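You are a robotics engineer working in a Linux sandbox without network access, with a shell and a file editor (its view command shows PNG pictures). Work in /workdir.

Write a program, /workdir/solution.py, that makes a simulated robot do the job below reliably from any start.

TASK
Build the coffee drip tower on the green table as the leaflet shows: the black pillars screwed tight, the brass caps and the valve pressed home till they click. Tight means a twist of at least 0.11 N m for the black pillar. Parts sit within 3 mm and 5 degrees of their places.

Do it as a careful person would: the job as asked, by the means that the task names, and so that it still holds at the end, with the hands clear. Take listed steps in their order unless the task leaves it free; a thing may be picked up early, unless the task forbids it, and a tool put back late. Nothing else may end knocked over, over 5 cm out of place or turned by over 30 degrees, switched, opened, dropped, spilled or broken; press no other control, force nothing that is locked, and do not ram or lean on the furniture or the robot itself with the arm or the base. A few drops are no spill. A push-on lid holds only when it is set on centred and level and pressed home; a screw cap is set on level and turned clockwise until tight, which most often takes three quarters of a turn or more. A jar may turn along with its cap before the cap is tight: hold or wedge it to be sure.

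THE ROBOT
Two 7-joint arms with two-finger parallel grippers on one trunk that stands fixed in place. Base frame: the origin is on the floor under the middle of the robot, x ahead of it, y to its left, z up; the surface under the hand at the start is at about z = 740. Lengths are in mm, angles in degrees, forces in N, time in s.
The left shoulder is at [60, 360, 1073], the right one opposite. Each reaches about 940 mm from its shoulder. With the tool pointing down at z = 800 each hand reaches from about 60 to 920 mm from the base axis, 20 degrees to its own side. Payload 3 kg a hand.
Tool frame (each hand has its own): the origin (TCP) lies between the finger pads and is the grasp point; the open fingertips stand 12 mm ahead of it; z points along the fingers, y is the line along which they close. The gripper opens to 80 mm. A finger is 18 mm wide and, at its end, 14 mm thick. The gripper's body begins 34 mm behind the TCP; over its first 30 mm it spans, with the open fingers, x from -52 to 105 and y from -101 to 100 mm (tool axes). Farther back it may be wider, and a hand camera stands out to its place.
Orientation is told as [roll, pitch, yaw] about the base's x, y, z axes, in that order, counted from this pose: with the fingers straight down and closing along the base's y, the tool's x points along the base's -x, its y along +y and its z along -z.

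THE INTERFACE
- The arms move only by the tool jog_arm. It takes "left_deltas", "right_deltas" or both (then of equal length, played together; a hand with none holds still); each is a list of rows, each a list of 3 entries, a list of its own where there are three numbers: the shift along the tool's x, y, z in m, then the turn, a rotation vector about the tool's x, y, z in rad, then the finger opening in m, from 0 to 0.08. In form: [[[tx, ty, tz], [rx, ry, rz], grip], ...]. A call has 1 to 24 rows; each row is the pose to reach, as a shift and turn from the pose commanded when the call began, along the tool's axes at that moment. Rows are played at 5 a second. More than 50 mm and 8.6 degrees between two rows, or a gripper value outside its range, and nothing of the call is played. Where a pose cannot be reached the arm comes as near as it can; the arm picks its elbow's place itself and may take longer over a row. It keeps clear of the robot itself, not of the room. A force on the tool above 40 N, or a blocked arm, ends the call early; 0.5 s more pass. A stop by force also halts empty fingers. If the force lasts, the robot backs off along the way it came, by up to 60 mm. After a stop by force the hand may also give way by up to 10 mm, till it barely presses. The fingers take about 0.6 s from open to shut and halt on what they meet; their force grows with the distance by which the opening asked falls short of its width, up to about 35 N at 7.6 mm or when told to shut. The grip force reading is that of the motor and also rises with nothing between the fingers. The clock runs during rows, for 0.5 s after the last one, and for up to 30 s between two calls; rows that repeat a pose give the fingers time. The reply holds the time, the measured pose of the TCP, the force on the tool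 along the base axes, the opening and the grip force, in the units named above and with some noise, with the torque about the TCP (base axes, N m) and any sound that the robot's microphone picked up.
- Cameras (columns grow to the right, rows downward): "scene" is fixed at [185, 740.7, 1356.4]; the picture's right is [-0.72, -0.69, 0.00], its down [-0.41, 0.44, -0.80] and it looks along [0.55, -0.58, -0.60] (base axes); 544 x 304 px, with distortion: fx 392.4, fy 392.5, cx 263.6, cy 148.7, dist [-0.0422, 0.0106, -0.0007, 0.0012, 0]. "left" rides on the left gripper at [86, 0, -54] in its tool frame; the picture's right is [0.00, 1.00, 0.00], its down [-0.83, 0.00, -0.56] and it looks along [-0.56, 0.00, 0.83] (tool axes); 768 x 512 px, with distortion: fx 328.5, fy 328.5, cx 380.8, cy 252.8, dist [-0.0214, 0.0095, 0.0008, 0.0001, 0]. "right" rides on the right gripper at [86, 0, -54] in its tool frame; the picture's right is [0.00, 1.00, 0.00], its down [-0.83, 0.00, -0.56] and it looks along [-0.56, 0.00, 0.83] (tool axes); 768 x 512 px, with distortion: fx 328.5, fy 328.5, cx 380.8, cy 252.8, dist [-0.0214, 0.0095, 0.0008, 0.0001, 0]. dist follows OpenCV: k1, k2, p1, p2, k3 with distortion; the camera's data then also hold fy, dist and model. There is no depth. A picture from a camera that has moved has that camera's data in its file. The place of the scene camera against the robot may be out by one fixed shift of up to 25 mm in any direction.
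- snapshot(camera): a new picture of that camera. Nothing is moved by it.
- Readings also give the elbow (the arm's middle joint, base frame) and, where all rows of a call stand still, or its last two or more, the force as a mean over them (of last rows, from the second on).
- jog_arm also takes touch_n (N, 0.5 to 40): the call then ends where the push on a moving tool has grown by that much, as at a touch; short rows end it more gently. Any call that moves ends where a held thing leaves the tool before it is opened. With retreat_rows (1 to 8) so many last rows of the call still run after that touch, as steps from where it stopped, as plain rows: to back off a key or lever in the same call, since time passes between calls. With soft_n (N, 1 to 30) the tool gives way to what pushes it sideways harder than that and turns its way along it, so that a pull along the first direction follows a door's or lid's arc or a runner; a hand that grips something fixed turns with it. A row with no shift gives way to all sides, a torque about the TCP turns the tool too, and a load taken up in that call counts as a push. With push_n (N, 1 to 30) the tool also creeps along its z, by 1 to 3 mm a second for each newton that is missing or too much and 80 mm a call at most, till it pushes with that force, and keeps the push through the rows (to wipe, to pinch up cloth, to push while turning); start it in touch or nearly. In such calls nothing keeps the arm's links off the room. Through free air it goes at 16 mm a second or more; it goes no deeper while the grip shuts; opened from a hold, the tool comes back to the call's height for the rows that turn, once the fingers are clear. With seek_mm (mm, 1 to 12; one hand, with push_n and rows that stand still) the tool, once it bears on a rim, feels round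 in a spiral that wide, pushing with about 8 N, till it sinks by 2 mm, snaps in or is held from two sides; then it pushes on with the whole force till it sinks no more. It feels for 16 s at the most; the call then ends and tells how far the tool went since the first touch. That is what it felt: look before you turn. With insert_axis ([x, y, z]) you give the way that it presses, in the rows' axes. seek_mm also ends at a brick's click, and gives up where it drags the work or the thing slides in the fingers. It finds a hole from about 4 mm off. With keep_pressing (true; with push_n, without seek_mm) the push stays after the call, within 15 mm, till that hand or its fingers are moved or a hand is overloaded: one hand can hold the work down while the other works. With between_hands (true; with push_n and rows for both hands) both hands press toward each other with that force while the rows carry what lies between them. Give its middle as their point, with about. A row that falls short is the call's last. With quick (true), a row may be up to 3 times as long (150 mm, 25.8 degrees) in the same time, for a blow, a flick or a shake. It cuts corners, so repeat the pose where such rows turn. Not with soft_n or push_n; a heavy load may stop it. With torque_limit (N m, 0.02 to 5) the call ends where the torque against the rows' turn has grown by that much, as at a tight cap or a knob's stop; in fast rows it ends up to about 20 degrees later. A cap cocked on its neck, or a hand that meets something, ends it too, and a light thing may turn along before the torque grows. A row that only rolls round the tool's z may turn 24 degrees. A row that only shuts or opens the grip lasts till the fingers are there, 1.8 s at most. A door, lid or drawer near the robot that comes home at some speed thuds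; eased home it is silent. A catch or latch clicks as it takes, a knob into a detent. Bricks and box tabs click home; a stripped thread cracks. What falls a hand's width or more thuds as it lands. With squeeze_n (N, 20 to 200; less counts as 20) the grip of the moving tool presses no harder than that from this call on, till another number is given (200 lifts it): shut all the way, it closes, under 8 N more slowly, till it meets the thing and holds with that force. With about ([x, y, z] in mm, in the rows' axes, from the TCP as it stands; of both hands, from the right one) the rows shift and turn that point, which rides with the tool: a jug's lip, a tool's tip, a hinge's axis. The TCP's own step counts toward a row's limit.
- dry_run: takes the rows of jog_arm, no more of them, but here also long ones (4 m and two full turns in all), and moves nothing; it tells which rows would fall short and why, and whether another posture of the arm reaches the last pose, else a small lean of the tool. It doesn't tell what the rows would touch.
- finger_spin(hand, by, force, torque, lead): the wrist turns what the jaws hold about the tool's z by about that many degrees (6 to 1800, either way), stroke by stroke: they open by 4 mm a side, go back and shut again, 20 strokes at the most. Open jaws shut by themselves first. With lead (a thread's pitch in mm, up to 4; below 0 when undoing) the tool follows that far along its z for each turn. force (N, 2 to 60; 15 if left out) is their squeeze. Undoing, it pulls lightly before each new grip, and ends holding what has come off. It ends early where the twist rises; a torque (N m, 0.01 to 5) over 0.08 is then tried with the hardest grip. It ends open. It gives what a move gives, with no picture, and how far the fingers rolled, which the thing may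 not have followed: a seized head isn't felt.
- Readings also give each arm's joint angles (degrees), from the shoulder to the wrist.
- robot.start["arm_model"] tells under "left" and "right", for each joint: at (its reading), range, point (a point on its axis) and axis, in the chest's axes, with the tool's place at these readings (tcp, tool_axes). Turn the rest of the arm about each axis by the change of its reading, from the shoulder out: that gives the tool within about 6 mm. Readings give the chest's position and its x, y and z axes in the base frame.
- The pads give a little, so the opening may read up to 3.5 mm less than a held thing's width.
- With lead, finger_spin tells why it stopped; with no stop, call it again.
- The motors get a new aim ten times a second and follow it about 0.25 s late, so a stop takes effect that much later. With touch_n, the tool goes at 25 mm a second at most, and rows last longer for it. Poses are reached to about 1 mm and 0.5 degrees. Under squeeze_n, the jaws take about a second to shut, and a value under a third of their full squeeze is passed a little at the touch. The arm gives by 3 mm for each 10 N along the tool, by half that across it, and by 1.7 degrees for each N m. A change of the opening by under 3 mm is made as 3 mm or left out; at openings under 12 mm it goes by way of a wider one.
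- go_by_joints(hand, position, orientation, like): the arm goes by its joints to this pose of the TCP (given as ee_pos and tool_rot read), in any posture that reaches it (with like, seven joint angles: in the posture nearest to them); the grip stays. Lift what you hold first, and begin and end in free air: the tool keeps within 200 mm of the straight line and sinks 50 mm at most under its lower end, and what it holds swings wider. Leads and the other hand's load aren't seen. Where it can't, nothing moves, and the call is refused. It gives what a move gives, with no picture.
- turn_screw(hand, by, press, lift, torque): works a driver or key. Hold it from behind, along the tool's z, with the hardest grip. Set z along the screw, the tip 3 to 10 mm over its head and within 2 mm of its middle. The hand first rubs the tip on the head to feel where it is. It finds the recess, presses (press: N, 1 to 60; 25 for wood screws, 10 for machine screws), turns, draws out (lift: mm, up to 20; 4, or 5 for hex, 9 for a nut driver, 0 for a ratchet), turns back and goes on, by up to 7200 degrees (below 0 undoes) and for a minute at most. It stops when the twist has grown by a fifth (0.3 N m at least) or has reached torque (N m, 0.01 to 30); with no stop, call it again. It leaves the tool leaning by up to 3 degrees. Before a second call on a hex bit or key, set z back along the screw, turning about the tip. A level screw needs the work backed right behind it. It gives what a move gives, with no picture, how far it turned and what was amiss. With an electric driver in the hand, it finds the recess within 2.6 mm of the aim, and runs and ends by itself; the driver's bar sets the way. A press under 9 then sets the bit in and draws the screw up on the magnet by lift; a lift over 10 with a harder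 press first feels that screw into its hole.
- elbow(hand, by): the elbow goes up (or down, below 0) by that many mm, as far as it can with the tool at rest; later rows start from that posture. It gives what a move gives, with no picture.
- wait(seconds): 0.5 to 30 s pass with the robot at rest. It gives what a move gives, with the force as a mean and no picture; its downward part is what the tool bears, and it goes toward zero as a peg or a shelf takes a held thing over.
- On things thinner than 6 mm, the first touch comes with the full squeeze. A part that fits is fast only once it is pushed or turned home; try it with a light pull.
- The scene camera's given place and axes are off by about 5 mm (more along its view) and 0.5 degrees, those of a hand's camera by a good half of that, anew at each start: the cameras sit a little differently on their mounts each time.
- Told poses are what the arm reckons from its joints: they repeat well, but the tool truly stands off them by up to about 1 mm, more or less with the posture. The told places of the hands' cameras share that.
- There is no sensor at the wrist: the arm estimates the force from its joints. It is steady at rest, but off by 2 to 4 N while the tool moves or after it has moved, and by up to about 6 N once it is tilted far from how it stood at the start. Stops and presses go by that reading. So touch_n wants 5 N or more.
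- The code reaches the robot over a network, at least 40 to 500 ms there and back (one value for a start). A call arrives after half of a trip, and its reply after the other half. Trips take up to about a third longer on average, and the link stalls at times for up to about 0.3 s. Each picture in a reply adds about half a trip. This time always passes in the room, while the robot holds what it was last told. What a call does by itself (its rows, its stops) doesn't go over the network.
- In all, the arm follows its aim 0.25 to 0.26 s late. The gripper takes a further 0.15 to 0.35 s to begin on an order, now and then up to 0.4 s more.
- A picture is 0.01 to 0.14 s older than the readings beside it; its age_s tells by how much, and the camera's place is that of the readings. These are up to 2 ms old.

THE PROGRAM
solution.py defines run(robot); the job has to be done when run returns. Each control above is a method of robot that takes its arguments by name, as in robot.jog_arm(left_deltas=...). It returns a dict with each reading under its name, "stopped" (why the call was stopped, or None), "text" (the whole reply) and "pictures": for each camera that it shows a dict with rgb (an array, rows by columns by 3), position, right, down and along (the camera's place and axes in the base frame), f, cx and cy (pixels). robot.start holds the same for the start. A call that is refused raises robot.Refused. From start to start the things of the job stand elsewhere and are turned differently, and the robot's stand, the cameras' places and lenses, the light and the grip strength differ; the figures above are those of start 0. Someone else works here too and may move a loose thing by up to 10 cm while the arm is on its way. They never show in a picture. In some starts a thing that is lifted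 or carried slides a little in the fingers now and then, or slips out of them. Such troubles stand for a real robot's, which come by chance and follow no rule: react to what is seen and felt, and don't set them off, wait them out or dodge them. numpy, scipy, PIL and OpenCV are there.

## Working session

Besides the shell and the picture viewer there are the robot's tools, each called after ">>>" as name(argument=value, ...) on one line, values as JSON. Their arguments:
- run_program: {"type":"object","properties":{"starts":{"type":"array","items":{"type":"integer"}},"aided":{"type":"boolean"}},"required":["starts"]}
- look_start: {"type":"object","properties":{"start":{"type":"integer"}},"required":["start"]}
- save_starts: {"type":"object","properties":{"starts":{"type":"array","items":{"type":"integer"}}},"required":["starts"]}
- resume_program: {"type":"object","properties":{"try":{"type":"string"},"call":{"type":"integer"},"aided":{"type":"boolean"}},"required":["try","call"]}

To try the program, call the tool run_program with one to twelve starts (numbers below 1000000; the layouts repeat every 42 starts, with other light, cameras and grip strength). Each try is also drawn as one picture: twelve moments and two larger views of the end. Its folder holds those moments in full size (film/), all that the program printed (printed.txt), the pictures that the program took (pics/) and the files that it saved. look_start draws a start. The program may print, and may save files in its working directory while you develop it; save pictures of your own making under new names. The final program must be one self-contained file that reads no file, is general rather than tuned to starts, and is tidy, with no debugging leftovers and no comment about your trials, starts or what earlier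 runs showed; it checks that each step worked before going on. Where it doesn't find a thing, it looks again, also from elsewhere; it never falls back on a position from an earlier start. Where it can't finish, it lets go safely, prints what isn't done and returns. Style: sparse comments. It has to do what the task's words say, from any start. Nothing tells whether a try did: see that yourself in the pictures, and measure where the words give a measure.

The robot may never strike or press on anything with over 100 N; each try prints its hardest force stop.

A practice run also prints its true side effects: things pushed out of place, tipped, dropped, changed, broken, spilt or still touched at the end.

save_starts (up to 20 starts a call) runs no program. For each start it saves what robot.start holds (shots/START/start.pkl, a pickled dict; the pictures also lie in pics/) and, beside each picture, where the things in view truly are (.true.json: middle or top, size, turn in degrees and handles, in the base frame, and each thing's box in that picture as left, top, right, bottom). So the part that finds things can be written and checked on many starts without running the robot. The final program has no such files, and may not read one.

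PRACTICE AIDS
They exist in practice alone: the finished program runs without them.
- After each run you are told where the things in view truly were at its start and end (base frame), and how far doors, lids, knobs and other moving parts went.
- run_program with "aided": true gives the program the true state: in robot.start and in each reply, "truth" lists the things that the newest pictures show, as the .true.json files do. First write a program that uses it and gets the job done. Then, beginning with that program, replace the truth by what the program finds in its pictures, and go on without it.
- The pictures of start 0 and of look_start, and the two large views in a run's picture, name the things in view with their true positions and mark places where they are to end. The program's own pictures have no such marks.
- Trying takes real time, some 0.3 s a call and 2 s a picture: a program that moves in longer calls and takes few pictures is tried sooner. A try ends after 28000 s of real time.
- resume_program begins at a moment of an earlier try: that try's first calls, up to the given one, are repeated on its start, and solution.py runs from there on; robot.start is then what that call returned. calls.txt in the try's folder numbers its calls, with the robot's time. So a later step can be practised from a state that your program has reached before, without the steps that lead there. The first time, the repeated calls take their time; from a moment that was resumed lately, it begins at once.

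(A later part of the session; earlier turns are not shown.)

>>> run_program(starts=[135,136,137,141,142,143,144,145,146,147,148,149], aided=true)

```text
start 135: the program ran to its end; ended at 1226 s after 432 calls; force stops 0; side effects: none; picture: runs/059_start135/film.png
truly, at the start (base frame, mm): beech pillar middle [548.0, -143.0, 811.0], turned -60.0 degrees; beech pillar middle [576.0, -190.0, 811.0], turned -60.0 degrees; beech pillar middle [603.0, -238.0, 811.0], turned -60.0 degrees; walnut ring middle [467.0, 200.0, 745.0], turned -95.0 degrees; walnut ring middle [690.0, 192.0, 745.0], turned -92.0 degrees; amber carafe middle [493.0, 338.0, 774.0], turned 21.0 degrees; grounds glass middle [627.0, 332.0, 774.0], turned 141.0 degrees; blue drip tank middle [733.0, 319.0, 779.0], turned -118.0 degrees; stem filter middle [760.0, -40.0, 766.0], turned 97.0 degrees; drip spreader middle [730.0, 76.0, 748.0], turned 93.0 degrees; tank cover middle [781.0, -155.0, 748.0], turned -64.0 degrees; black pillar middle [488.0, -178.0, 814.0], turned -60.0 degrees; brass cap middle [695.0, -149.0, 748.0], turned 73.0 degrees; black pillar middle [515.0, -226.0, 814.0], turned -60.0 degrees; brass cap middle [511.0, -388.0, 748.0], turned -93.0 degrees; black pillar middle [543.0, -273.0, 814.0], turned -60.0 degrees
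truly, at the end (base frame, mm): beech pillar middle [634.0, 2.0, 932.0], turned -37.0 degrees; beech pillar middle [556.0, 66.0, 932.0], turned -38.0 degrees; beech pillar middle [540.0, -33.0, 932.0], turned -40.0 degrees; walnut ring middle [591.0, 10.0, 868.0], turned -99.0 degrees; walnut ring middle [591.0, 10.0, 978.0], turned -100.0 degrees; amber carafe middle [577.0, 12.0, 797.0], turned 72.0 degrees; grounds glass middle [576.0, 12.0, 889.0], turned 130.0 degrees; blue drip tank middle [577.0, 13.0, 1004.0], turned -158.0 degrees; stem filter middle [576.0, 12.0, 885.0], turned 118.0 degrees; drip spreader middle [575.0, 13.0, 924.0], turned 126.0 degrees; tank cover middle [577.0, 12.0, 1044.0], turned -53.0 degrees; black pillar middle [634.0, 3.0, 825.0], turned -68.0 degrees; brass cap middle [556.0, 66.0, 993.0], turned 21.0 degrees; black pillar middle [556.0, 67.0, 825.0], turned -70.0 degrees; brass cap middle [540.0, -33.0, 993.0], turned -29.0 degrees; black pillar middle [540.0, -32.0, 825.0], turned -54.0 degrees
finished 1226.1 19

start 136: the program ran to its end; ended at 1441 s after 503 calls; force stops 0; side effects: none; picture: runs/059_start136/film.png
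truly, at the start (base frame, mm): beech pillar middle [794.0, -140.0, 811.0], turned -95.0 degrees; beech pillar middle [789.0, -195.0, 811.0], turned -95.0 degrees; beech pillar middle [784.0, -249.0, 811.0], turned -95.0 degrees; walnut ring middle [623.0, 255.0, 745.0], turned -84.0 degrees; walnut ring middle [793.0, 240.0, 745.0], turned -109.0 degrees; amber carafe middle [537.0, 381.0, 774.0], turned 169.0 degrees; grounds glass middle [717.0, 402.0, 774.0], turned 161.0 degrees; blue drip tank middle [825.0, 402.0, 779.0], turned -137.0 degrees; stem filter middle [927.0, -183.0, 766.0], turned -55.0 degrees; drip spreader middle [870.0, -25.0, 748.0], turned -51.0 degrees; tank cover middle [496.0, 81.0, 748.0], turned 130.0 degrees; black pillar middle [724.0, -134.0, 814.0], turned -95.0 degrees; brass cap middle [858.0, 52.0, 748.0], turned 76.0 degrees; black pillar middle [719.0, -189.0, 814.0], turned -95.0 degrees; brass cap middle [547.0, -216.0, 748.0], turned -74.0 degrees; black pillar middle [715.0, -244.0, 814.0], turned -95.0 degrees
truly, at the end (base frame, mm): beech pillar middle [656.0, 118.0, 932.0], turned -137.0 degrees; beech pillar middle [731.0, 50.0, 932.0], turned -91.0 degrees; beech pillar middle [636.0, 19.0, 932.0], turned -46.0 degrees; walnut ring middle [689.0, 59.0, 978.0], turned -101.0 degrees; walnut ring middle [689.0, 60.0, 868.0], turned -102.0 degrees; amber carafe middle [674.0, 62.0, 797.0], turned -136.0 degrees; grounds glass middle [674.0, 63.0, 889.0], turned 151.0 degrees; blue drip tank middle [675.0, 63.0, 1004.0], turned -148.0 degrees; stem filter middle [674.0, 63.0, 885.0], turned 112.0 degrees; drip spreader middle [674.0, 63.0, 924.0], turned 178.0 degrees; tank cover middle [674.0, 62.0, 1044.0],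 turned 59.0 degrees; black pillar middle [656.0, 117.0, 825.0], turned 155.0 degrees; brass cap middle [731.0, 50.0, 993.0], turned -99.0 degrees; black pillar middle [635.0, 19.0, 825.0], turned -55.0 degrees; brass cap middle [636.0, 18.0, 993.0], turned -51.0 degrees; black pillar middle [731.0, 51.0, 825.0], turned -130.0 degrees
finished 1440.7 19

start 137: the program ran to its end; ended at 1281 s after 440 calls; force stops 0; side effects: none; picture: runs/059_start137/film.png
truly, at the start (base frame, mm): beech pillar middle [717.0, -80.0, 811.0], turned -95.0 degrees; beech pillar middle [712.0, -134.0, 811.0], turned -95.0 degrees; beech pillar middle [708.0, -189.0, 811.0], turned -95.0 degrees; walnut ring middle [546.0, 270.0, 745.0], turned 35.0 degrees; walnut ring middle [782.0, 281.0, 745.0], turned -2.0 degrees; amber carafe middle [390.0, 320.0, 774.0], turned 12.0 degrees; grounds glass middle [668.0, 417.0, 774.0], turned 139.0 degrees; blue drip tank middle [783.0, 395.0, 779.0], turned -82.0 degrees; stem filter middle [433.0, 92.0, 766.0], turned 24.0 degrees; drip spreader middle [863.0, -2.0, 748.0], turned -157.0 degrees; tank cover middle [811.0, -107.0, 748.0], turned 83.0 degrees; black pillar middle [647.0, -74.0, 814.0], turned -95.0 degrees; brass cap middle [517.0, 91.0, 748.0], turned 0.0 degrees; black pillar middle [643.0, -129.0, 814.0], turned -95.0 degrees; brass cap middle [485.0, -123.0, 748.0], turned 28.0 degrees; black pillar middle [638.0, -184.0, 814.0], turned -95.0 degrees
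truly, at the end (base frame, mm): beech pillar middle [686.0, 57.0, 932.0], turned -133.0 degrees; beech pillar middle [607.0, 120.0, 932.0], turned -149.0 degrees; beech pillar middle [592.0, 21.0, 932.0], turned -44.0 degrees; walnut ring middle [623.0, 80.0, 978.0], turned 22.0 degrees; walnut ring middle [623.0, 79.0, 868.0], turned 21.0 degrees; amber carafe middle [628.0, 65.0, 797.0], turned 94.0 degrees; grounds glass middle [628.0, 65.0, 889.0], turned 130.0 degrees; blue drip tank middle [629.0, 66.0, 1004.0], turned -90.0 degrees; stem filter middle [628.0, 65.0, 885.0], turned 15.0 degrees; drip spreader middle [629.0, 65.0, 924.0], turned 1.0 degrees; tank cover middle [629.0, 67.0, 1044.0], turned 133.0 degrees; black pillar middle [685.0, 57.0, 825.0], turned -68.0 degrees; brass cap middle [686.0, 57.0, 993.0], turned 79.0 degrees; black pillar middle [592.0, 21.0, 825.0], turned -54.0 degrees; brass cap middle [607.0, 120.0, 993.0], turned -132.0 degrees; black pillar middle [607.0, 120.0, 825.0], turned -142.0 degrees
finished 1281.3 19

start 141: the program ran to its end; ended at 1271 s after 442 calls; force stops 0; side effects: none; picture: runs/059_start141/film.png
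truly, at the start (base frame, mm): beech pillar middle [616.0, 40.0, 811.0], turned -98.0 degrees; beech pillar middle [608.0, -15.0, 811.0], turned -98.0 degrees; beech pillar middle [600.0, -69.0, 811.0], turned -98.0 degrees; walnut ring middle [482.0, 390.0, 745.0], turned -109.0 degrees; walnut ring middle [689.0, 386.0, 745.0], turned -98.0 degrees; amber carafe middle [461.0, 544.0, 774.0], turned 158.0 degrees; grounds glass middle [578.0, 571.0, 774.0], turned -60.0 degrees; blue drip tank middle [744.0, 536.0, 779.0], turned 63.0 degrees; stem filter middle [907.0, 128.0, 766.0], turned 128.0 degrees; drip spreader middle [761.0, -96.0, 748.0], turned 173.0 degrees; tank cover middle [722.0, 174.0, 748.0], turned 26.0 degrees; black pillar middle [547.0, 50.0, 814.0], turned -98.0 degrees; brass cap middle [436.0, 9.0, 748.0], turned 139.0 degrees; black pillar middle [539.0, -5.0, 814.0], turned -98.0 degrees; brass cap middle [431.0, 256.0, 748.0], turned 68.0 degrees; black pillar middle [531.0, -59.0, 814.0], turned -98.0 degrees
truly, at the end (base frame, mm): beech pillar middle [627.0, 197.0, 932.0], turned -54.0 degrees; beech pillar middle [557.0, 268.0, 932.0], turned -54.0 degrees; beech pillar middle [529.0, 171.0, 932.0], turned -99.0 degrees; walnut ring middle [585.0, 208.0, 978.0], turned -106.0 degrees; walnut ring middle [586.0, 208.0, 868.0], turned -105.0 degrees; amber carafe middle [571.0, 211.0, 797.0], turned 157.0 degrees; grounds glass middle [571.0, 211.0, 889.0], turned -90.0 degrees; blue drip tank middle [572.0, 213.0, 1004.0], turned 47.0 degrees; stem filter middle [571.0, 211.0, 885.0], turned 23.0 degrees; drip spreader middle [572.0, 211.0, 924.0], turned -173.0 degrees; tank cover middle [572.0, 212.0, 1044.0], turned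 9.0 degrees; black pillar middle [627.0, 197.0, 825.0], turned -58.0 degrees; brass cap middle [529.0, 171.0, 993.0], turned -77.0 degrees; black pillar middle [530.0, 172.0, 825.0], turned -44.0 degrees; brass cap middle [557.0, 268.0, 993.0], turned 45.0 degrees; black pillar middle [557.0, 268.0, 825.0], turned 16.0 degrees
finished 1271.0 19

start 142: the program ran to its end; ended at 1331 s after 451 calls; force stops 0; side effects: none; picture: runs/059_start142/film.png
truly, at the start (base frame, mm): beech pillar middle [581.0, 38.0, 811.0], turned -86.0 degrees; beech pillar middle [584.0, -17.0, 811.0], turned -86.0 degrees; beech pillar middle [588.0, -72.0, 811.0], turned -86.0 degrees; walnut ring middle [512.0, 333.0, 745.0], turned -93.0 degrees; walnut ring middle [663.0, 364.0, 745.0], turned -84.0 degrees; amber carafe middle [368.0, 459.0, 774.0], turned -27.0 degrees; grounds glass middle [374.0, 191.0, 774.0], turned 157.0 degrees; blue drip tank middle [696.0, 496.0, 779.0], turned 69.0 degrees; stem filter middle [818.0, -20.0, 766.0], turned 90.0 degrees; drip spreader middle [692.0, 4.0, 748.0], turned 9.0 degrees; tank cover middle [790.0, 110.0, 748.0], turned -136.0 degrees; black pillar middle [511.0, 33.0, 814.0], turned -86.0 degrees; brass cap middle [427.0, 62.0, 748.0], turned -145.0 degrees; black pillar middle [515.0, -22.0, 814.0], turned -86.0 degrees; brass cap middle [457.0, 210.0, 748.0], turned 114.0 degrees; black pillar middle [519.0, -77.0, 814.0], turned -86.0 degrees
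truly, at the end (base frame, mm): beech pillar middle [532.0, 127.0, 932.0], turned -118.0 degrees; beech pillar middle [630.0, 149.0, 932.0], turned -57.0 degrees; beech pillar middle [562.0, 223.0, 932.0], turned -88.0 degrees; walnut ring middle [589.0, 161.0, 978.0], turned -107.0 degrees; walnut ring middle [588.0, 162.0, 868.0], turned -107.0 degrees; amber carafe middle [574.0, 166.0, 797.0], turned 31.0 degrees; grounds glass middle [573.0, 167.0, 889.0], turned 140.0 degrees; blue drip tank middle [575.0, 165.0, 1004.0], turned 37.0 degrees; stem filter middle [572.0, 167.0, 885.0], turned -166.0 degrees; drip spreader middle [572.0, 167.0, 924.0], turned -53.0 degrees; tank cover middle [574.0, 166.0, 1044.0], turned -48.0 degrees; black pillar middle [630.0, 149.0, 825.0], turned -45.0 degrees; brass cap middle [532.0, 127.0, 993.0], turned -43.0 degrees; black pillar middle [532.0, 127.0, 825.0], turned -30.0 degrees; brass cap middle [562.0, 223.0, 993.0], turned 70.0 degrees; black pillar middle [562.0, 223.0, 825.0], turned -150.0 degrees
finished 1330.4 19

start 143: the program ran to its end; ended at 1227 s after 447 calls; force stops 0; side effects: none; picture: runs/059_start143/film.png
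truly, at the start (base frame, mm): beech pillar middle [707.0, -223.0, 811.0], turned -90.0 degrees; beech pillar middle [707.0, -278.0, 811.0], turned -90.0 degrees; beech pillar middle [707.0, -333.0, 811.0], turned -90.0 degrees; walnut ring middle [467.0, 158.0, 745.0], turned -110.0 degrees; walnut ring middle [755.0, 158.0, 745.0], turned -101.0 degrees; amber carafe middle [617.0, 131.0, 774.0], turned 16.0 degrees; grounds glass middle [607.0, 289.0, 774.0], turned 99.0 degrees; blue drip tank middle [788.0, 310.0, 779.0], turned 87.0 degrees; stem filter middle [487.0, -17.0, 766.0], turned -16.0 degrees; drip spreader middle [789.0, -290.0, 748.0], turned 168.0 degrees; tank cover middle [765.0, -71.0, 748.0], turned -87.0 degrees; black pillar middle [637.0, -223.0, 814.0], turned -90.0 degrees; brass cap middle [482.0, -291.0, 748.0], turned 173.0 degrees; black pillar middle [637.0, -278.0, 814.0], turned -90.0 degrees; brass cap middle [588.0, -443.0, 748.0], turned 128.0 degrees; black pillar middle [637.0, -333.0, 814.0], turned -90.0 degrees
truly, at the end (base frame, mm): beech pillar middle [685.0, -53.0, 932.0], turned -133.0 degrees; beech pillar middle [611.0, 15.0, 932.0], turned -148.0 degrees; beech pillar middle [589.0, -83.0, 932.0], turned -42.0 degrees; walnut ring middle [643.0, -43.0, 868.0], turned -102.0 degrees; walnut ring middle [642.0, -44.0, 978.0], turned -103.0 degrees; amber carafe middle [628.0, -40.0, 797.0], turned 4.0 degrees; grounds glass middle [629.0, -41.0, 889.0], turned 81.0 degrees; blue drip tank middle [628.0, -41.0, 1004.0], turned 44.0 degrees; stem filter middle [628.0, -40.0, 885.0], turned -50.0 degrees; drip spreader middle [629.0, -40.0, 924.0], turned 16.0 degrees; tank cover middle [629.0, -41.0, 1044.0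], turned 168.0 degrees; black pillar middle [611.0, 15.0, 825.0], turned -25.0 degrees; brass cap middle [685.0, -53.0, 993.0], turned 63.0 degrees; black pillar middle [589.0, -83.0, 825.0], turned -56.0 degrees; brass cap middle [589.0, -83.0, 993.0], turned -84.0 degrees; black pillar middle [685.0, -53.0, 825.0], turned -130.0 degrees
finished 1226.8 19

start 144: the program ran to its end; ended at 1414 s after 466 calls; force stops 0; side effects: none; picture: runs/059_start144/film.png
truly, at the start (base frame, mm): beech pillar middle [710.0, -70.0, 811.0], turned -92.0 degrees; beech pillar middle [708.0, -125.0, 811.0], turned -92.0 degrees; beech pillar middle [706.0, -180.0, 811.0], turned -92.0 degrees; walnut ring middle [606.0, 302.0, 745.0], turned -86.0 degrees; walnut ring middle [764.0, 292.0, 745.0], turned -99.0 degrees; amber carafe middle [433.0, 251.0, 774.0], turned 169.0 degrees; grounds glass middle [486.0, 393.0, 774.0], turned 124.0 degrees; blue drip tank middle [699.0, 449.0, 779.0], turned 36.0 degrees; stem filter middle [517.0, 48.0, 766.0], turned 90.0 degrees; drip spreader middle [816.0, -120.0, 748.0], turned 162.0 degrees; tank cover middle [812.0, 23.0, 748.0], turned 8.0 degrees; black pillar middle [640.0, -68.0, 814.0], turned -92.0 degrees; brass cap middle [518.0, -172.0, 748.0], turned 152.0 degrees; black pillar middle [638.0, -123.0, 814.0], turned -92.0 degrees; brass cap middle [636.0, 6.0, 748.0], turned -7.0 degrees; black pillar middle [636.0, -178.0, 814.0], turned -92.0 degrees
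truly, at the end (base frame, mm): beech pillar middle [688.0, 95.0, 932.0], turned -77.0 degrees; beech pillar middle [591.0, 69.0, 932.0], turned -62.0 degrees; beech pillar middle [616.0, 166.0, 932.0], turned -121.0 degrees; walnut ring middle [646.0, 106.0, 978.0], turned -105.0 degrees; walnut ring middle [646.0, 105.0, 868.0], turned -105.0 degrees; amber carafe middle [631.0, 110.0, 797.0], turned 154.0 degrees; grounds glass middle [630.0, 109.0, 889.0], turned 109.0 degrees; blue drip tank middle [631.0, 109.0, 1004.0], turned 6.0 degrees; stem filter middle [630.0, 109.0, 885.0], turned 120.0 degrees; drip spreader middle [631.0, 109.0, 924.0], turned -107.0 degrees; tank cover middle [631.0, 109.0, 1044.0], turned -36.0 degrees; black pillar middle [688.0, 95.0, 825.0], turned -59.0 degrees; brass cap middle [616.0, 166.0, 993.0], turned 72.0 degrees; black pillar middle [591.0, 68.0, 825.0], turned -59.0 degrees; brass cap middle [689.0, 95.0, 993.0], turned 75.0 degrees; black pillar middle [617.0, 165.0, 825.0], turned -148.0 degrees
finished 1414.0 19

start 145: the program ran to its end; ended at 1272 s after 448 calls; force stops 0; side effects: none; picture: runs/059_start145/film.png
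truly, at the start (base frame, mm): beech pillar middle [714.0, 12.0, 811.0], turned -78.0 degrees; beech pillar middle [725.0, -41.0, 811.0], turned -78.0 degrees; beech pillar middle [737.0, -95.0, 811.0], turned -78.0 degrees; walnut ring middle [588.0, 322.0, 745.0], turned -84.0 degrees; walnut ring middle [780.0, 339.0, 745.0], turned -94.0 degrees; amber carafe middle [465.0, 368.0, 774.0], turned 82.0 degrees; grounds glass middle [721.0, 471.0, 774.0], turned 84.0 degrees; blue drip tank middle [807.0, 491.0, 779.0], turned -100.0 degrees; stem filter middle [881.0, 46.0, 766.0], turned -55.0 degrees; drip spreader middle [416.0, 77.0, 748.0], turned -7.0 degrees; tank cover middle [780.0, 168.0, 748.0], turned 52.0 degrees; black pillar middle [645.0, -2.0, 814.0], turned -78.0 degrees; brass cap middle [493.0, -86.0, 748.0], turned 160.0 degrees; black pillar middle [657.0, -56.0, 814.0], turned -78.0 degrees; brass cap middle [597.0, -231.0, 748.0], turned 148.0 degrees; black pillar middle [669.0, -110.0, 814.0], turned -78.0 degrees
truly, at the end (base frame, mm): beech pillar middle [685.0, 150.0, 932.0], turned -72.0 degrees; beech pillar middle [608.0, 215.0, 932.0], turned -43.0 degrees; beech pillar middle [591.0, 115.0, 932.0], turned -42.0 degrees; walnut ring middle [642.0, 157.0, 978.0], turned -100.0 degrees; walnut ring middle [643.0, 158.0, 868.0], turned -100.0 degrees; amber carafe middle [628.0, 159.0, 797.0], turned 132.0 degrees; grounds glass middle [628.0, 160.0, 889.0], turned 61.0 degrees; blue drip tank middle [629.0, 159.0, 1004.0], turned -125.0 degrees; stem filter middle [628.0, 160.0, 885.0], turned -139.0 degrees; drip spreader middle [627.0, 160.0, 924.0], turned 32.0 degrees; tank cover middle [628.0, 159.0, 1044.0], turned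 76.0 degrees; black pillar middle [685.0, 151.0, 825.0], turned -52.0 degrees; brass cap middle [608.0, 215.0, 993.0], turned 49.0 degrees; black pillar middle [591.0, 115.0, 825.0], turned -54.0 degrees; brass cap middle [591.0, 115.0, 993.0], turned -70.0 degrees; black pillar middle [608.0, 215.0, 825.0], turned 6.0 degrees
finished 1272.3 19

start 146: the program ran to its end; ended at 1413 s after 476 calls; force stops 0; side effects: none; picture: runs/059_start146/film.png
truly, at the start (base frame, mm): beech pillar middle [700.0, 10.0, 811.0], turned -90.0 degrees; beech pillar middle [700.0, -45.0, 811.0], turned -90.0 degrees; beech pillar middle [700.0, -100.0, 811.0], turned -90.0 degrees; walnut ring middle [578.0, 345.0, 745.0], turned -90.0 degrees; walnut ring middle [722.0, 343.0, 745.0], turned -91.0 degrees; amber carafe middle [498.0, 520.0, 774.0], turned 50.0 degrees; grounds glass middle [405.0, 347.0, 774.0], turned 83.0 degrees; blue drip tank middle [669.0, 464.0, 779.0], turned -87.0 degrees; stem filter middle [858.0, 23.0, 766.0], turned 142.0 degrees; drip spreader middle [765.0, 125.0, 748.0], turned 74.0 degrees; tank cover middle [873.0, 99.0, 748.0], turned -3.0 degrees; black pillar middle [630.0, 10.0, 814.0], turned -90.0 degrees; brass cap middle [522.0, -68.0, 748.0], turned 135.0 degrees; black pillar middle [630.0, -45.0, 814.0], turned -90.0 degrees; brass cap middle [497.0, 66.0, 748.0], turned -156.0 degrees; black pillar middle [630.0, -100.0, 814.0], turned -90.0 degrees
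truly, at the end (base frame, mm): beech pillar middle [587.0, 120.0, 932.0], turned -134.0 degrees; beech pillar middle [684.0, 148.0, 932.0], turned -43.0 degrees; beech pillar middle [611.0, 217.0, 932.0], turned -74.0 degrees; walnut ring middle [617.0, 151.0, 978.0], turned 136.0 degrees; walnut ring middle [642.0, 158.0, 868.0], turned -104.0 degrees; amber carafe middle [627.0, 161.0, 797.0], turned 52.0 degrees; grounds glass middle [628.0, 162.0, 889.0], turned 71.0 degrees; blue drip tank middle [628.0, 162.0, 1004.0], turned -116.0 degrees; stem filter middle [627.0, 162.0, 885.0], turned 158.0 degrees; drip spreader middle [628.0, 162.0, 924.0], turned 60.0 degrees; tank cover middle [627.0, 162.0, 1044.0], turned 179.0 degrees; black pillar middle [684.0, 148.0, 825.0], turned -57.0 degrees; brass cap middle [587.0, 120.0, 993.0], turned -74.0 degrees; black pillar middle [587.0, 120.0, 825.0], turned -58.0 degrees; brass cap middle [684.0, 148.0, 993.0], turned 77.0 degrees; black pillar middle [611.0, 218.0, 825.0], turned -56.0 degrees
finished 1412.7 19

start 147: the program ran to its end; ended at 1328 s after 490 calls; force stops 0; side effects: none; picture: runs/059_start147/film.png
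truly, at the start (base frame, mm): beech pillar middle [635.0, -47.0, 811.0], turned -86.0 degrees; beech pillar middle [639.0, -102.0, 811.0], turned -86.0 degrees; beech pillar middle [642.0, -157.0, 811.0], turned -86.0 degrees; walnut ring middle [542.0, 303.0, 745.0], turned -6.0 degrees; walnut ring middle [737.0, 229.0, 745.0], turned -85.0 degrees; amber carafe middle [358.0, 371.0, 774.0], turned 9.0 degrees; grounds glass middle [511.0, 465.0, 774.0], turned -91.0 degrees; blue drip tank middle [720.0, 371.0, 779.0], turned -23.0 degrees; stem filter middle [825.0, -16.0, 766.0], turned -27.0 degrees; drip spreader middle [730.0, 30.0, 748.0], turned 69.0 degrees; tank cover middle [823.0, 74.0, 748.0], turned 57.0 degrees; black pillar middle [565.0, -52.0, 814.0], turned -86.0 degrees; brass cap middle [454.0, 203.0, 748.0], turned -164.0 degrees; black pillar middle [569.0, -107.0, 814.0], turned -86.0 degrees; brass cap middle [580.0, -280.0, 748.0], turned -173.0 degrees; black pillar middle [573.0, -162.0, 814.0], turned -86.0 degrees
truly, at the end (base frame, mm): beech pillar middle [617.0, 91.0, 932.0], turned -125.0 degrees; beech pillar middle [560.0, 173.0, 932.0], turned -65.0 degrees; beech pillar middle [518.0, 82.0, 932.0], turned -37.0 degrees; walnut ring middle [578.0, 109.0, 868.0], turned -115.0 degrees; walnut ring middle [553.0, 106.0, 978.0], turned 126.0 degrees; amber carafe middle [566.0, 115.0, 797.0], turned -151.0 degrees; grounds glass middle [564.0, 116.0, 889.0], turned -130.0 degrees; blue drip tank middle [566.0, 115.0, 1004.0], turned -47.0 degrees; stem filter middle [564.0, 116.0, 885.0], turned -110.0 degrees; drip spreader middle [565.0, 116.0, 924.0], turned 60.0 degrees; tank cover middle [566.0, 116.0, 1044.0],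 turned 34.0 degrees; black pillar middle [560.0, 173.0, 825.0], turned -66.0 degrees; brass cap middle [617.0, 91.0, 993.0], turned -41.0 degrees; black pillar middle [518.0, 82.0, 825.0], turned -70.0 degrees; brass cap middle [518.0, 82.0, 993.0], turned 83.0 degrees; black pillar middle [618.0, 91.0, 825.0], turned -23.0 degrees
finished 1327.7 19

start 148: the program ran to its end; ended at 2525 s after 847 calls; force stops 0; side effects: none; picture: runs/059_start148/film.png
truly, at the start (base frame, mm): beech pillar middle [653.0, -116.0, 811.0], turned -84.0 degrees; beech pillar middle [658.0, -170.0, 811.0], turned -84.0 degrees; beech pillar middle [664.0, -225.0, 811.0], turned -84.0 degrees; walnut ring middle [545.0, 186.0, 745.0], turned -98.0 degrees; walnut ring middle [703.0, 194.0, 745.0], turned -111.0 degrees; amber carafe middle [387.0, 236.0, 774.0], turned 15.0 degrees; grounds glass middle [489.0, 330.0, 774.0], turned 90.0 degrees; blue drip tank middle [717.0, 328.0, 779.0], turned -133.0 degrees; stem filter middle [815.0, -288.0, 766.0], turned 23.0 degrees; drip spreader middle [781.0, -84.0, 748.0], turned -121.0 degrees; tank cover middle [712.0, 29.0, 748.0], turned -107.0 degrees; black pillar middle [583.0, -123.0, 814.0], turned -84.0 degrees; brass cap middle [433.0, 75.0, 748.0], turned 75.0 degrees; black pillar middle [589.0, -178.0, 814.0], turned -84.0 degrees; brass cap middle [439.0, -184.0, 748.0], turned -168.0 degrees; black pillar middle [595.0, -232.0, 814.0], turned -84.0 degrees
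truly, at the end (base frame, mm): beech pillar middle [540.0, -37.0, 932.0], turned -135.0 degrees; beech pillar middle [554.0, 63.0, 932.0], turned -17.0 degrees; beech pillar middle [634.0, 1.0, 932.0], turned -122.0 degrees; walnut ring middle [591.0, 8.0, 978.0], turned -98.0 degrees; walnut ring middle [591.0, 7.0, 868.0], turned -98.0 degrees; amber carafe middle [576.0, 11.0, 797.0], turned 7.0 degrees; grounds glass middle [577.0, 9.0, 889.0], turned 84.0 degrees; blue drip tank middle [577.0, 10.0, 1004.0], turned -171.0 degrees; stem filter middle [577.0, 8.0, 885.0], turned 60.0 degrees; drip spreader middle [576.0, 9.0, 924.0], turned -158.0 degrees; tank cover middle [664.0, -14.0, 762.0], turned -72.0 degrees; black pillar middle [633.0, 1.0, 825.0], turned -66.0 degrees; brass cap middle [554.0, 63.0, 993.0], turned 24.0 degrees; black pillar middle [540.0, -37.0, 825.0], turned -53.0 degrees; brass cap middle [634.0, 2.0, 993.0], turned 67.0 degrees; black pillar middle [554.0, 63.0, 825.0], turned -140.0 degrees
TROUBLE gave up on the tank cover 18

start 149: the program ran to its end; ended at 1166 s after 415 calls; force stops 0; side effects: none; picture: runs/059_start149/film.png
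truly, at the start (base frame, mm): beech pillar middle [615.0, -29.0, 811.0], turned -87.0 degrees; beech pillar middle [617.0, -84.0, 811.0], turned -87.0 degrees; beech pillar middle [620.0, -139.0, 811.0], turned -87.0 degrees; walnut ring middle [455.0, 331.0, 745.0], turned -174.0 degrees; walnut ring middle [709.0, 389.0, 745.0], turned -79.0 degrees; amber carafe middle [463.0, 470.0, 774.0], turned -108.0 degrees; grounds glass middle [713.0, 192.0, 774.0], turned -5.0 degrees; blue drip tank middle [552.0, 502.0, 779.0], turned 12.0 degrees; stem filter middle [706.0, -163.0, 766.0], turned -124.0 degrees; drip spreader middle [718.0, 112.0, 748.0], turned -95.0 degrees; tank cover middle [852.0, 85.0, 748.0], turned 55.0 degrees; black pillar middle [545.0, -33.0, 814.0], turned -87.0 degrees; brass cap middle [754.0, -22.0, 748.0], turned 164.0 degrees; black pillar middle [547.0, -88.0, 814.0], turned -87.0 degrees; brass cap middle [754.0, -83.0, 748.0], turned 61.0 degrees; black pillar middle [550.0, -143.0, 814.0], turned -87.0 degrees
truly, at the end (base frame, mm): beech pillar middle [635.0, 149.0, 932.0], turned -58.0 degrees; beech pillar middle [565.0, 222.0, 932.0], turned -57.0 degrees; beech pillar middle [538.0, 124.0, 932.0], turned -42.0 degrees; walnut ring middle [568.0, 155.0, 978.0], turned 134.0 degrees; walnut ring middle [594.0, 162.0, 868.0], turned -106.0 degrees; amber carafe middle [579.0, 165.0, 797.0], turned -63.0 degrees; grounds glass middle [580.0, 166.0, 889.0], turned 10.0 degrees; blue drip tank middle [579.0, 165.0, 1004.0], turned -19.0 degrees; stem filter middle [579.0, 165.0, 885.0], turned -95.0 degrees; drip spreader middle [580.0, 166.0, 924.0], turned -51.0 degrees; tank cover middle [578.0, 166.0, 1044.0],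 turned -96.0 degrees; black pillar middle [635.0, 150.0, 825.0], turned -58.0 degrees; brass cap middle [635.0, 149.0, 993.0], turned -61.0 degrees; black pillar middle [537.0, 125.0, 825.0], turned -44.0 degrees; brass cap middle [565.0, 222.0, 993.0], turned 75.0 degrees; black pillar middle [565.0, 221.0, 825.0], turned 1.0 degrees
finished 1166.0 19
```

```bash
cd /workdir; ls runs | tail -30; tail -80 runs/059_start148/log.txt | cut -c1-220
```

```text
057_start123
057_start124
057_start125
057_start126
057_start127
057_start128
057_start129
057_start130
057_start131
057_start132
058_start133
058_start134
058_start135
058_start136
058_start137
058_start138
058_start139
058_start140
059_start135
059_start136
059_start137
059_start141
059_start142
059_start143
059_start144
059_start145
059_start146
059_start147
059_start148
059_start149
  in seat False []
  stock 3 False []
  refresh 3 base [-0.6  0.1] -0.1 forgot []
  stock 3 True [('tank cover', [566.0, -38.0, 771.0], 92, 0.47, 'T[664.0, -14.0, 762.0] tilt 48')]
!! TROUBLE no way to take and place the tank cover
!! TROUBLE no way to shift the tank cover
SEEK None
  refresh 8 base [0.5 0.1] 0.1 forgot []
  in seat False []
  stock 8 True [('tank cover', [664.0, -13.0, 761.0], 48, 0.62, 'T[664.0, -14.0, 762.0] tilt 48')]
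!! TROUBLE no way to take and place the tank cover
!! TROUBLE no way to shift the tank cover
SEEK None
  refresh 8 base [-0.3  0. ] 0.0 forgot []
  in seat False []
  stock 8 False []
  elbow right crook 147 off 77 -> 40 [-0.1 -0.2  0.5]
  refresh 3 base [ 0.3 -0.3] 0.1 forgot []
  in seat False []
  stock 3 False []
  refresh 3 base [-0.5  0.2] -0.1 forgot []
  stock 3 False []
  refresh 3 base [ 0.2 -0.3] 0.1 forgot []
  stock 3 False []
  refresh 3 base [-0.1  0.7] -0.1 forgot []
  stock 3 False []
  elbow right crook 298 off 141 -> 45 [-0.3  0.1  0. ]
  elbow left crook 231 off 104 -> 56 [ 0.  -0.5 -0.1]
  elbow left crook 210 off 90 -> 38 [0.2 0.1 0.3]
  refresh 3 base [0. 0.] 0.0 forgot []
  stock 3 False []
  elbow right crook 230 off 94 -> 42 [-0.1  0.2  0.1]
  refresh 3 base [0. 0.] 0.0 forgot []
  stock 3 False []
  refresh 3 base [ 0.2 -0. ] 0.0 forgot []
  stock 3 False []
  elbow right crook 324 off 186 -> 70 [ 0.  -0.4  0. ]
  refresh 3 base [0. 0.] 0.0 forgot []
  stock 3 False []
!! TROUBLE the tank cover was not found
SEEK None
  refresh 8 base [-0.1 -0.3] -0.0 forgot []
  in seat False []
  stock 8 False []
  elbow right crook 148 off 89 -> 15 [-0.3  0.3 -0.2]
  refresh 3 base [ 0.4 -0.3] 0.0 forgot []
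  in seat False []
  stock 3 False []
  refresh 3 base [-0.7  0.2] -0.1 forgot []
  stock 3 False []
  refresh 3 base [ 0.  -0.2] 0.1 forgot []
  stock 3 True [('tank cover', [539.0, 40.0, 778.0], 107, 0.43, 'T[664.0, -14.0, 762.0] tilt 48')]
!! TROUBLE no way to take and place the tank cover
!! TROUBLE no way to shift the tank cover
SEEK None
  elbow left crook 297 off 121 -> 63 [0.2 0.  0.1]
  refresh 8 base [0.3 0.1] -0.0 forgot []
  in seat False []
  stock 8 True [('tank cover', [664.0, -13.0, 761.0], 48, 0.62, 'T[664.0, -14.0, 762.0] tilt 48')]
!! TROUBLE no way to take and place the tank cover
!! TROUBLE no way to shift the tank cover
SEEK None
  refresh 8 base [0.1 0.3] -0.0 forgot []
  in seat False []
  stock 8 False []
  elbow right crook 148 off 77 -> 29 [ 0.4 -0.2 -0.9]
  refresh 3 base [ 0.2 -0.4] 0.1 forgot []
  in seat False []
  stock 3 False []
  refresh 3 base [-0.8  0.1] -0.0 forgot []
  stock 3 False []
  refresh 3 base [ 0.2 -0.1] 0.1 forgot []
  stock 3 False []
  elbow left crook 299 off 128 -> 72 [0.1 0.4 0.1]
  refresh 3 base [0.2 0.2] -0.1 forgot []
  stock 3 True [('tank cover', [553.0, -73.0, 766.0], 56, 0.39, 'T[664.0, -14.0, 762.0] tilt 48')]
!! TROUBLE no way to take and place the tank cover
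!! TROUBLE no way to shift the tank cover
  elbow left crook 314 off 240 -> 37 [ 0.4  0.5 -0.1]
  elbow right crook 314 off 287 -> 74 [ 0.5 -0.6  0. ]
```

```bash
cd /workdir; grep -n "tank cover" runs/059_start148/log.txt | head -30 | cut -c1-240; n=$(grep -n "STEP\|== " runs/059_start148/log.txt | tail -5); echo "$n" | cut -c1-200; ls runs/059_start148 | head -50
```

```text
1:  stock 14 True [('walnut ring', [689.0, 200.0, 745.0], 0, 0.81), ('walnut ring', [531.0, 188.0, 745.0], 0, 0.76), ('black pillar', [589.0, -177.0, 814.0], 0, 0.85), ('black pillar', [583.0, -122.0, 814.0], 0, 0.76), ('black pillar', [595
3:PLAN tank cover right cost 7.7 pick [711.5  29.4 748.6] 15/-0 stage [400.  130.6 740. ] 90/-0 16.7s
7:  travel failed the tank cover slipped out [651.2  -5.8 862.2] [400.  130.4 802.6] [ -0.2  -0.1 -59.4] [21.2, 39.4, 11.5, 93.6, -10.0, 48.1, 6.2] model [513.  31.   0.  35.] [ 196.3 -163.4 1295.4] [299.0, -250.0, 1266.0]
8:!! TROUBLE the tank cover slipped out
17:  stock 3 True [('tank cover', [587.0, 14.0, 772.0], 0, 0.39, 'T[665.0, -10.0, 762.0] tilt 48')]
18:PLAN tank cover left cost 12.8 pick [586.7  13.7 771.6] -45/-10 stage [400.  -49.6 740. ] -30/-10 19.1s
21:!! TROUBLE the fingers did not get to the tank cover
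35:PLAN tank cover right cost 13.8 pick [579.   17.3 771.6] 135/-10 stage [400.  -48.3 740. ] 30/-10 10.3s
37:!! TROUBLE the tank cover has moved
50:PLAN tank cover left cost 14.9 pick [586.9   8.3 771.6] -120/-20 stage [400.  -46.8 740. ] -15/-20 11.1s
53:!! TROUBLE the tank cover has moved
54:!! TROUBLE no way to shift the tank cover
68:  stock 3 True [('tank cover', [597.0, -6.0, 794.0], 103, 0.41, 'T[664.0, -14.0, 762.0] tilt 48')]
249:!! TROUBLE no way to take and place the tank cover
250:!! TROUBLE no way to shift the tank cover
258:  stock 3 True [('tank cover', [611.0, 27.0, 799.0], 97, 0.42, 'T[664.0, -14.0, 762.0] tilt 48')]
259:!! TROUBLE no way to take and place the tank cover
260:!! TROUBLE no way to shift the tank cover
268:  stock 3 True [('tank cover', [611.0, 27.0, 800.0], 97, 0.43, 'T[664.0, -14.0, 762.0] tilt 48')]
269:!! TROUBLE no way to take and place the tank cover
270:!! TROUBLE no way to shift the tank cover
283:  stock 3 True [('tank cover', [530.0, 65.0, 772.0], 60, 0.39, 'T[664.0, -14.0, 762.0] tilt 48')]
284:!! TROUBLE no way to take and place the tank cover
285:!! TROUBLE no way to shift the tank cover
289:  stock 8 True [('tank cover', [664.0, -13.0, 762.0], 49, 0.55, 'T[664.0, -14.0, 762.0] tilt 48')]
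290:!! TROUBLE no way to take and place the tank cover
291:!! TROUBLE no way to shift the tank cover
303:  stock 3 True [('tank cover', [566.0, -38.0, 771.0], 92, 0.47, 'T[664.0, -14.0, 762.0] tilt 48')]
304:!! TROUBLE no way to take and place the tank cover
305:!! TROUBLE no way to shift the tank cover
211:== checkpoint 16 clock 1299.6 wall 2145
222:== checkpoint 17 clock 1339.0 wall 2225
234:== checkpoint 18 clock 1383.2 wall 2318
243:== checkpoint 19 clock 1417.1 wall 2397
248:== checkpoint 20 clock 1429.4 wall 2449
calls.txt
cp_00.pkl
cp_01.pkl
cp_02.pkl
cp_03.pkl
cp_04.pkl
cp_05.pkl
cp_06.pkl
cp_07.pkl
cp_08.pkl
cp_09.pkl
cp_10.pkl
cp_11.pkl
cp_12.pkl
cp_13.pkl
cp_14.pkl
cp_15.pkl
cp_16.pkl
cp_17.pkl
cp_18.pkl
cp_19.pkl
cp_20.pkl
d001_tank_cover.jpg
d002_tank_cover.jpg
d003_black_pillar.jpg
d004_hold.jpg
d004_hold.pkl
d005_black_pillar.jpg
d006_seat.jpg
d007_tank_cover.jpg
d008_black_pillar.jpg
d009_hold.jpg
d009_hold.pkl
d010_black_pillar.jpg
d011_seat.jpg
d012_tank_cover.jpg
d013_black_pillar.jpg
d014_black_pillar.jpg
d015_hold.jpg
d015_hold.pkl
d016_black_pillar.jpg
d017_seat.jpg
d018_carafe.jpg
d019_hold.jpg
d019_hold.pkl
d020_carafe.jpg
d021_seat.jpg
d022_brass_cap.jpg
d023_brass_cap.jpg
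d024_walnut_ring.jpg
```

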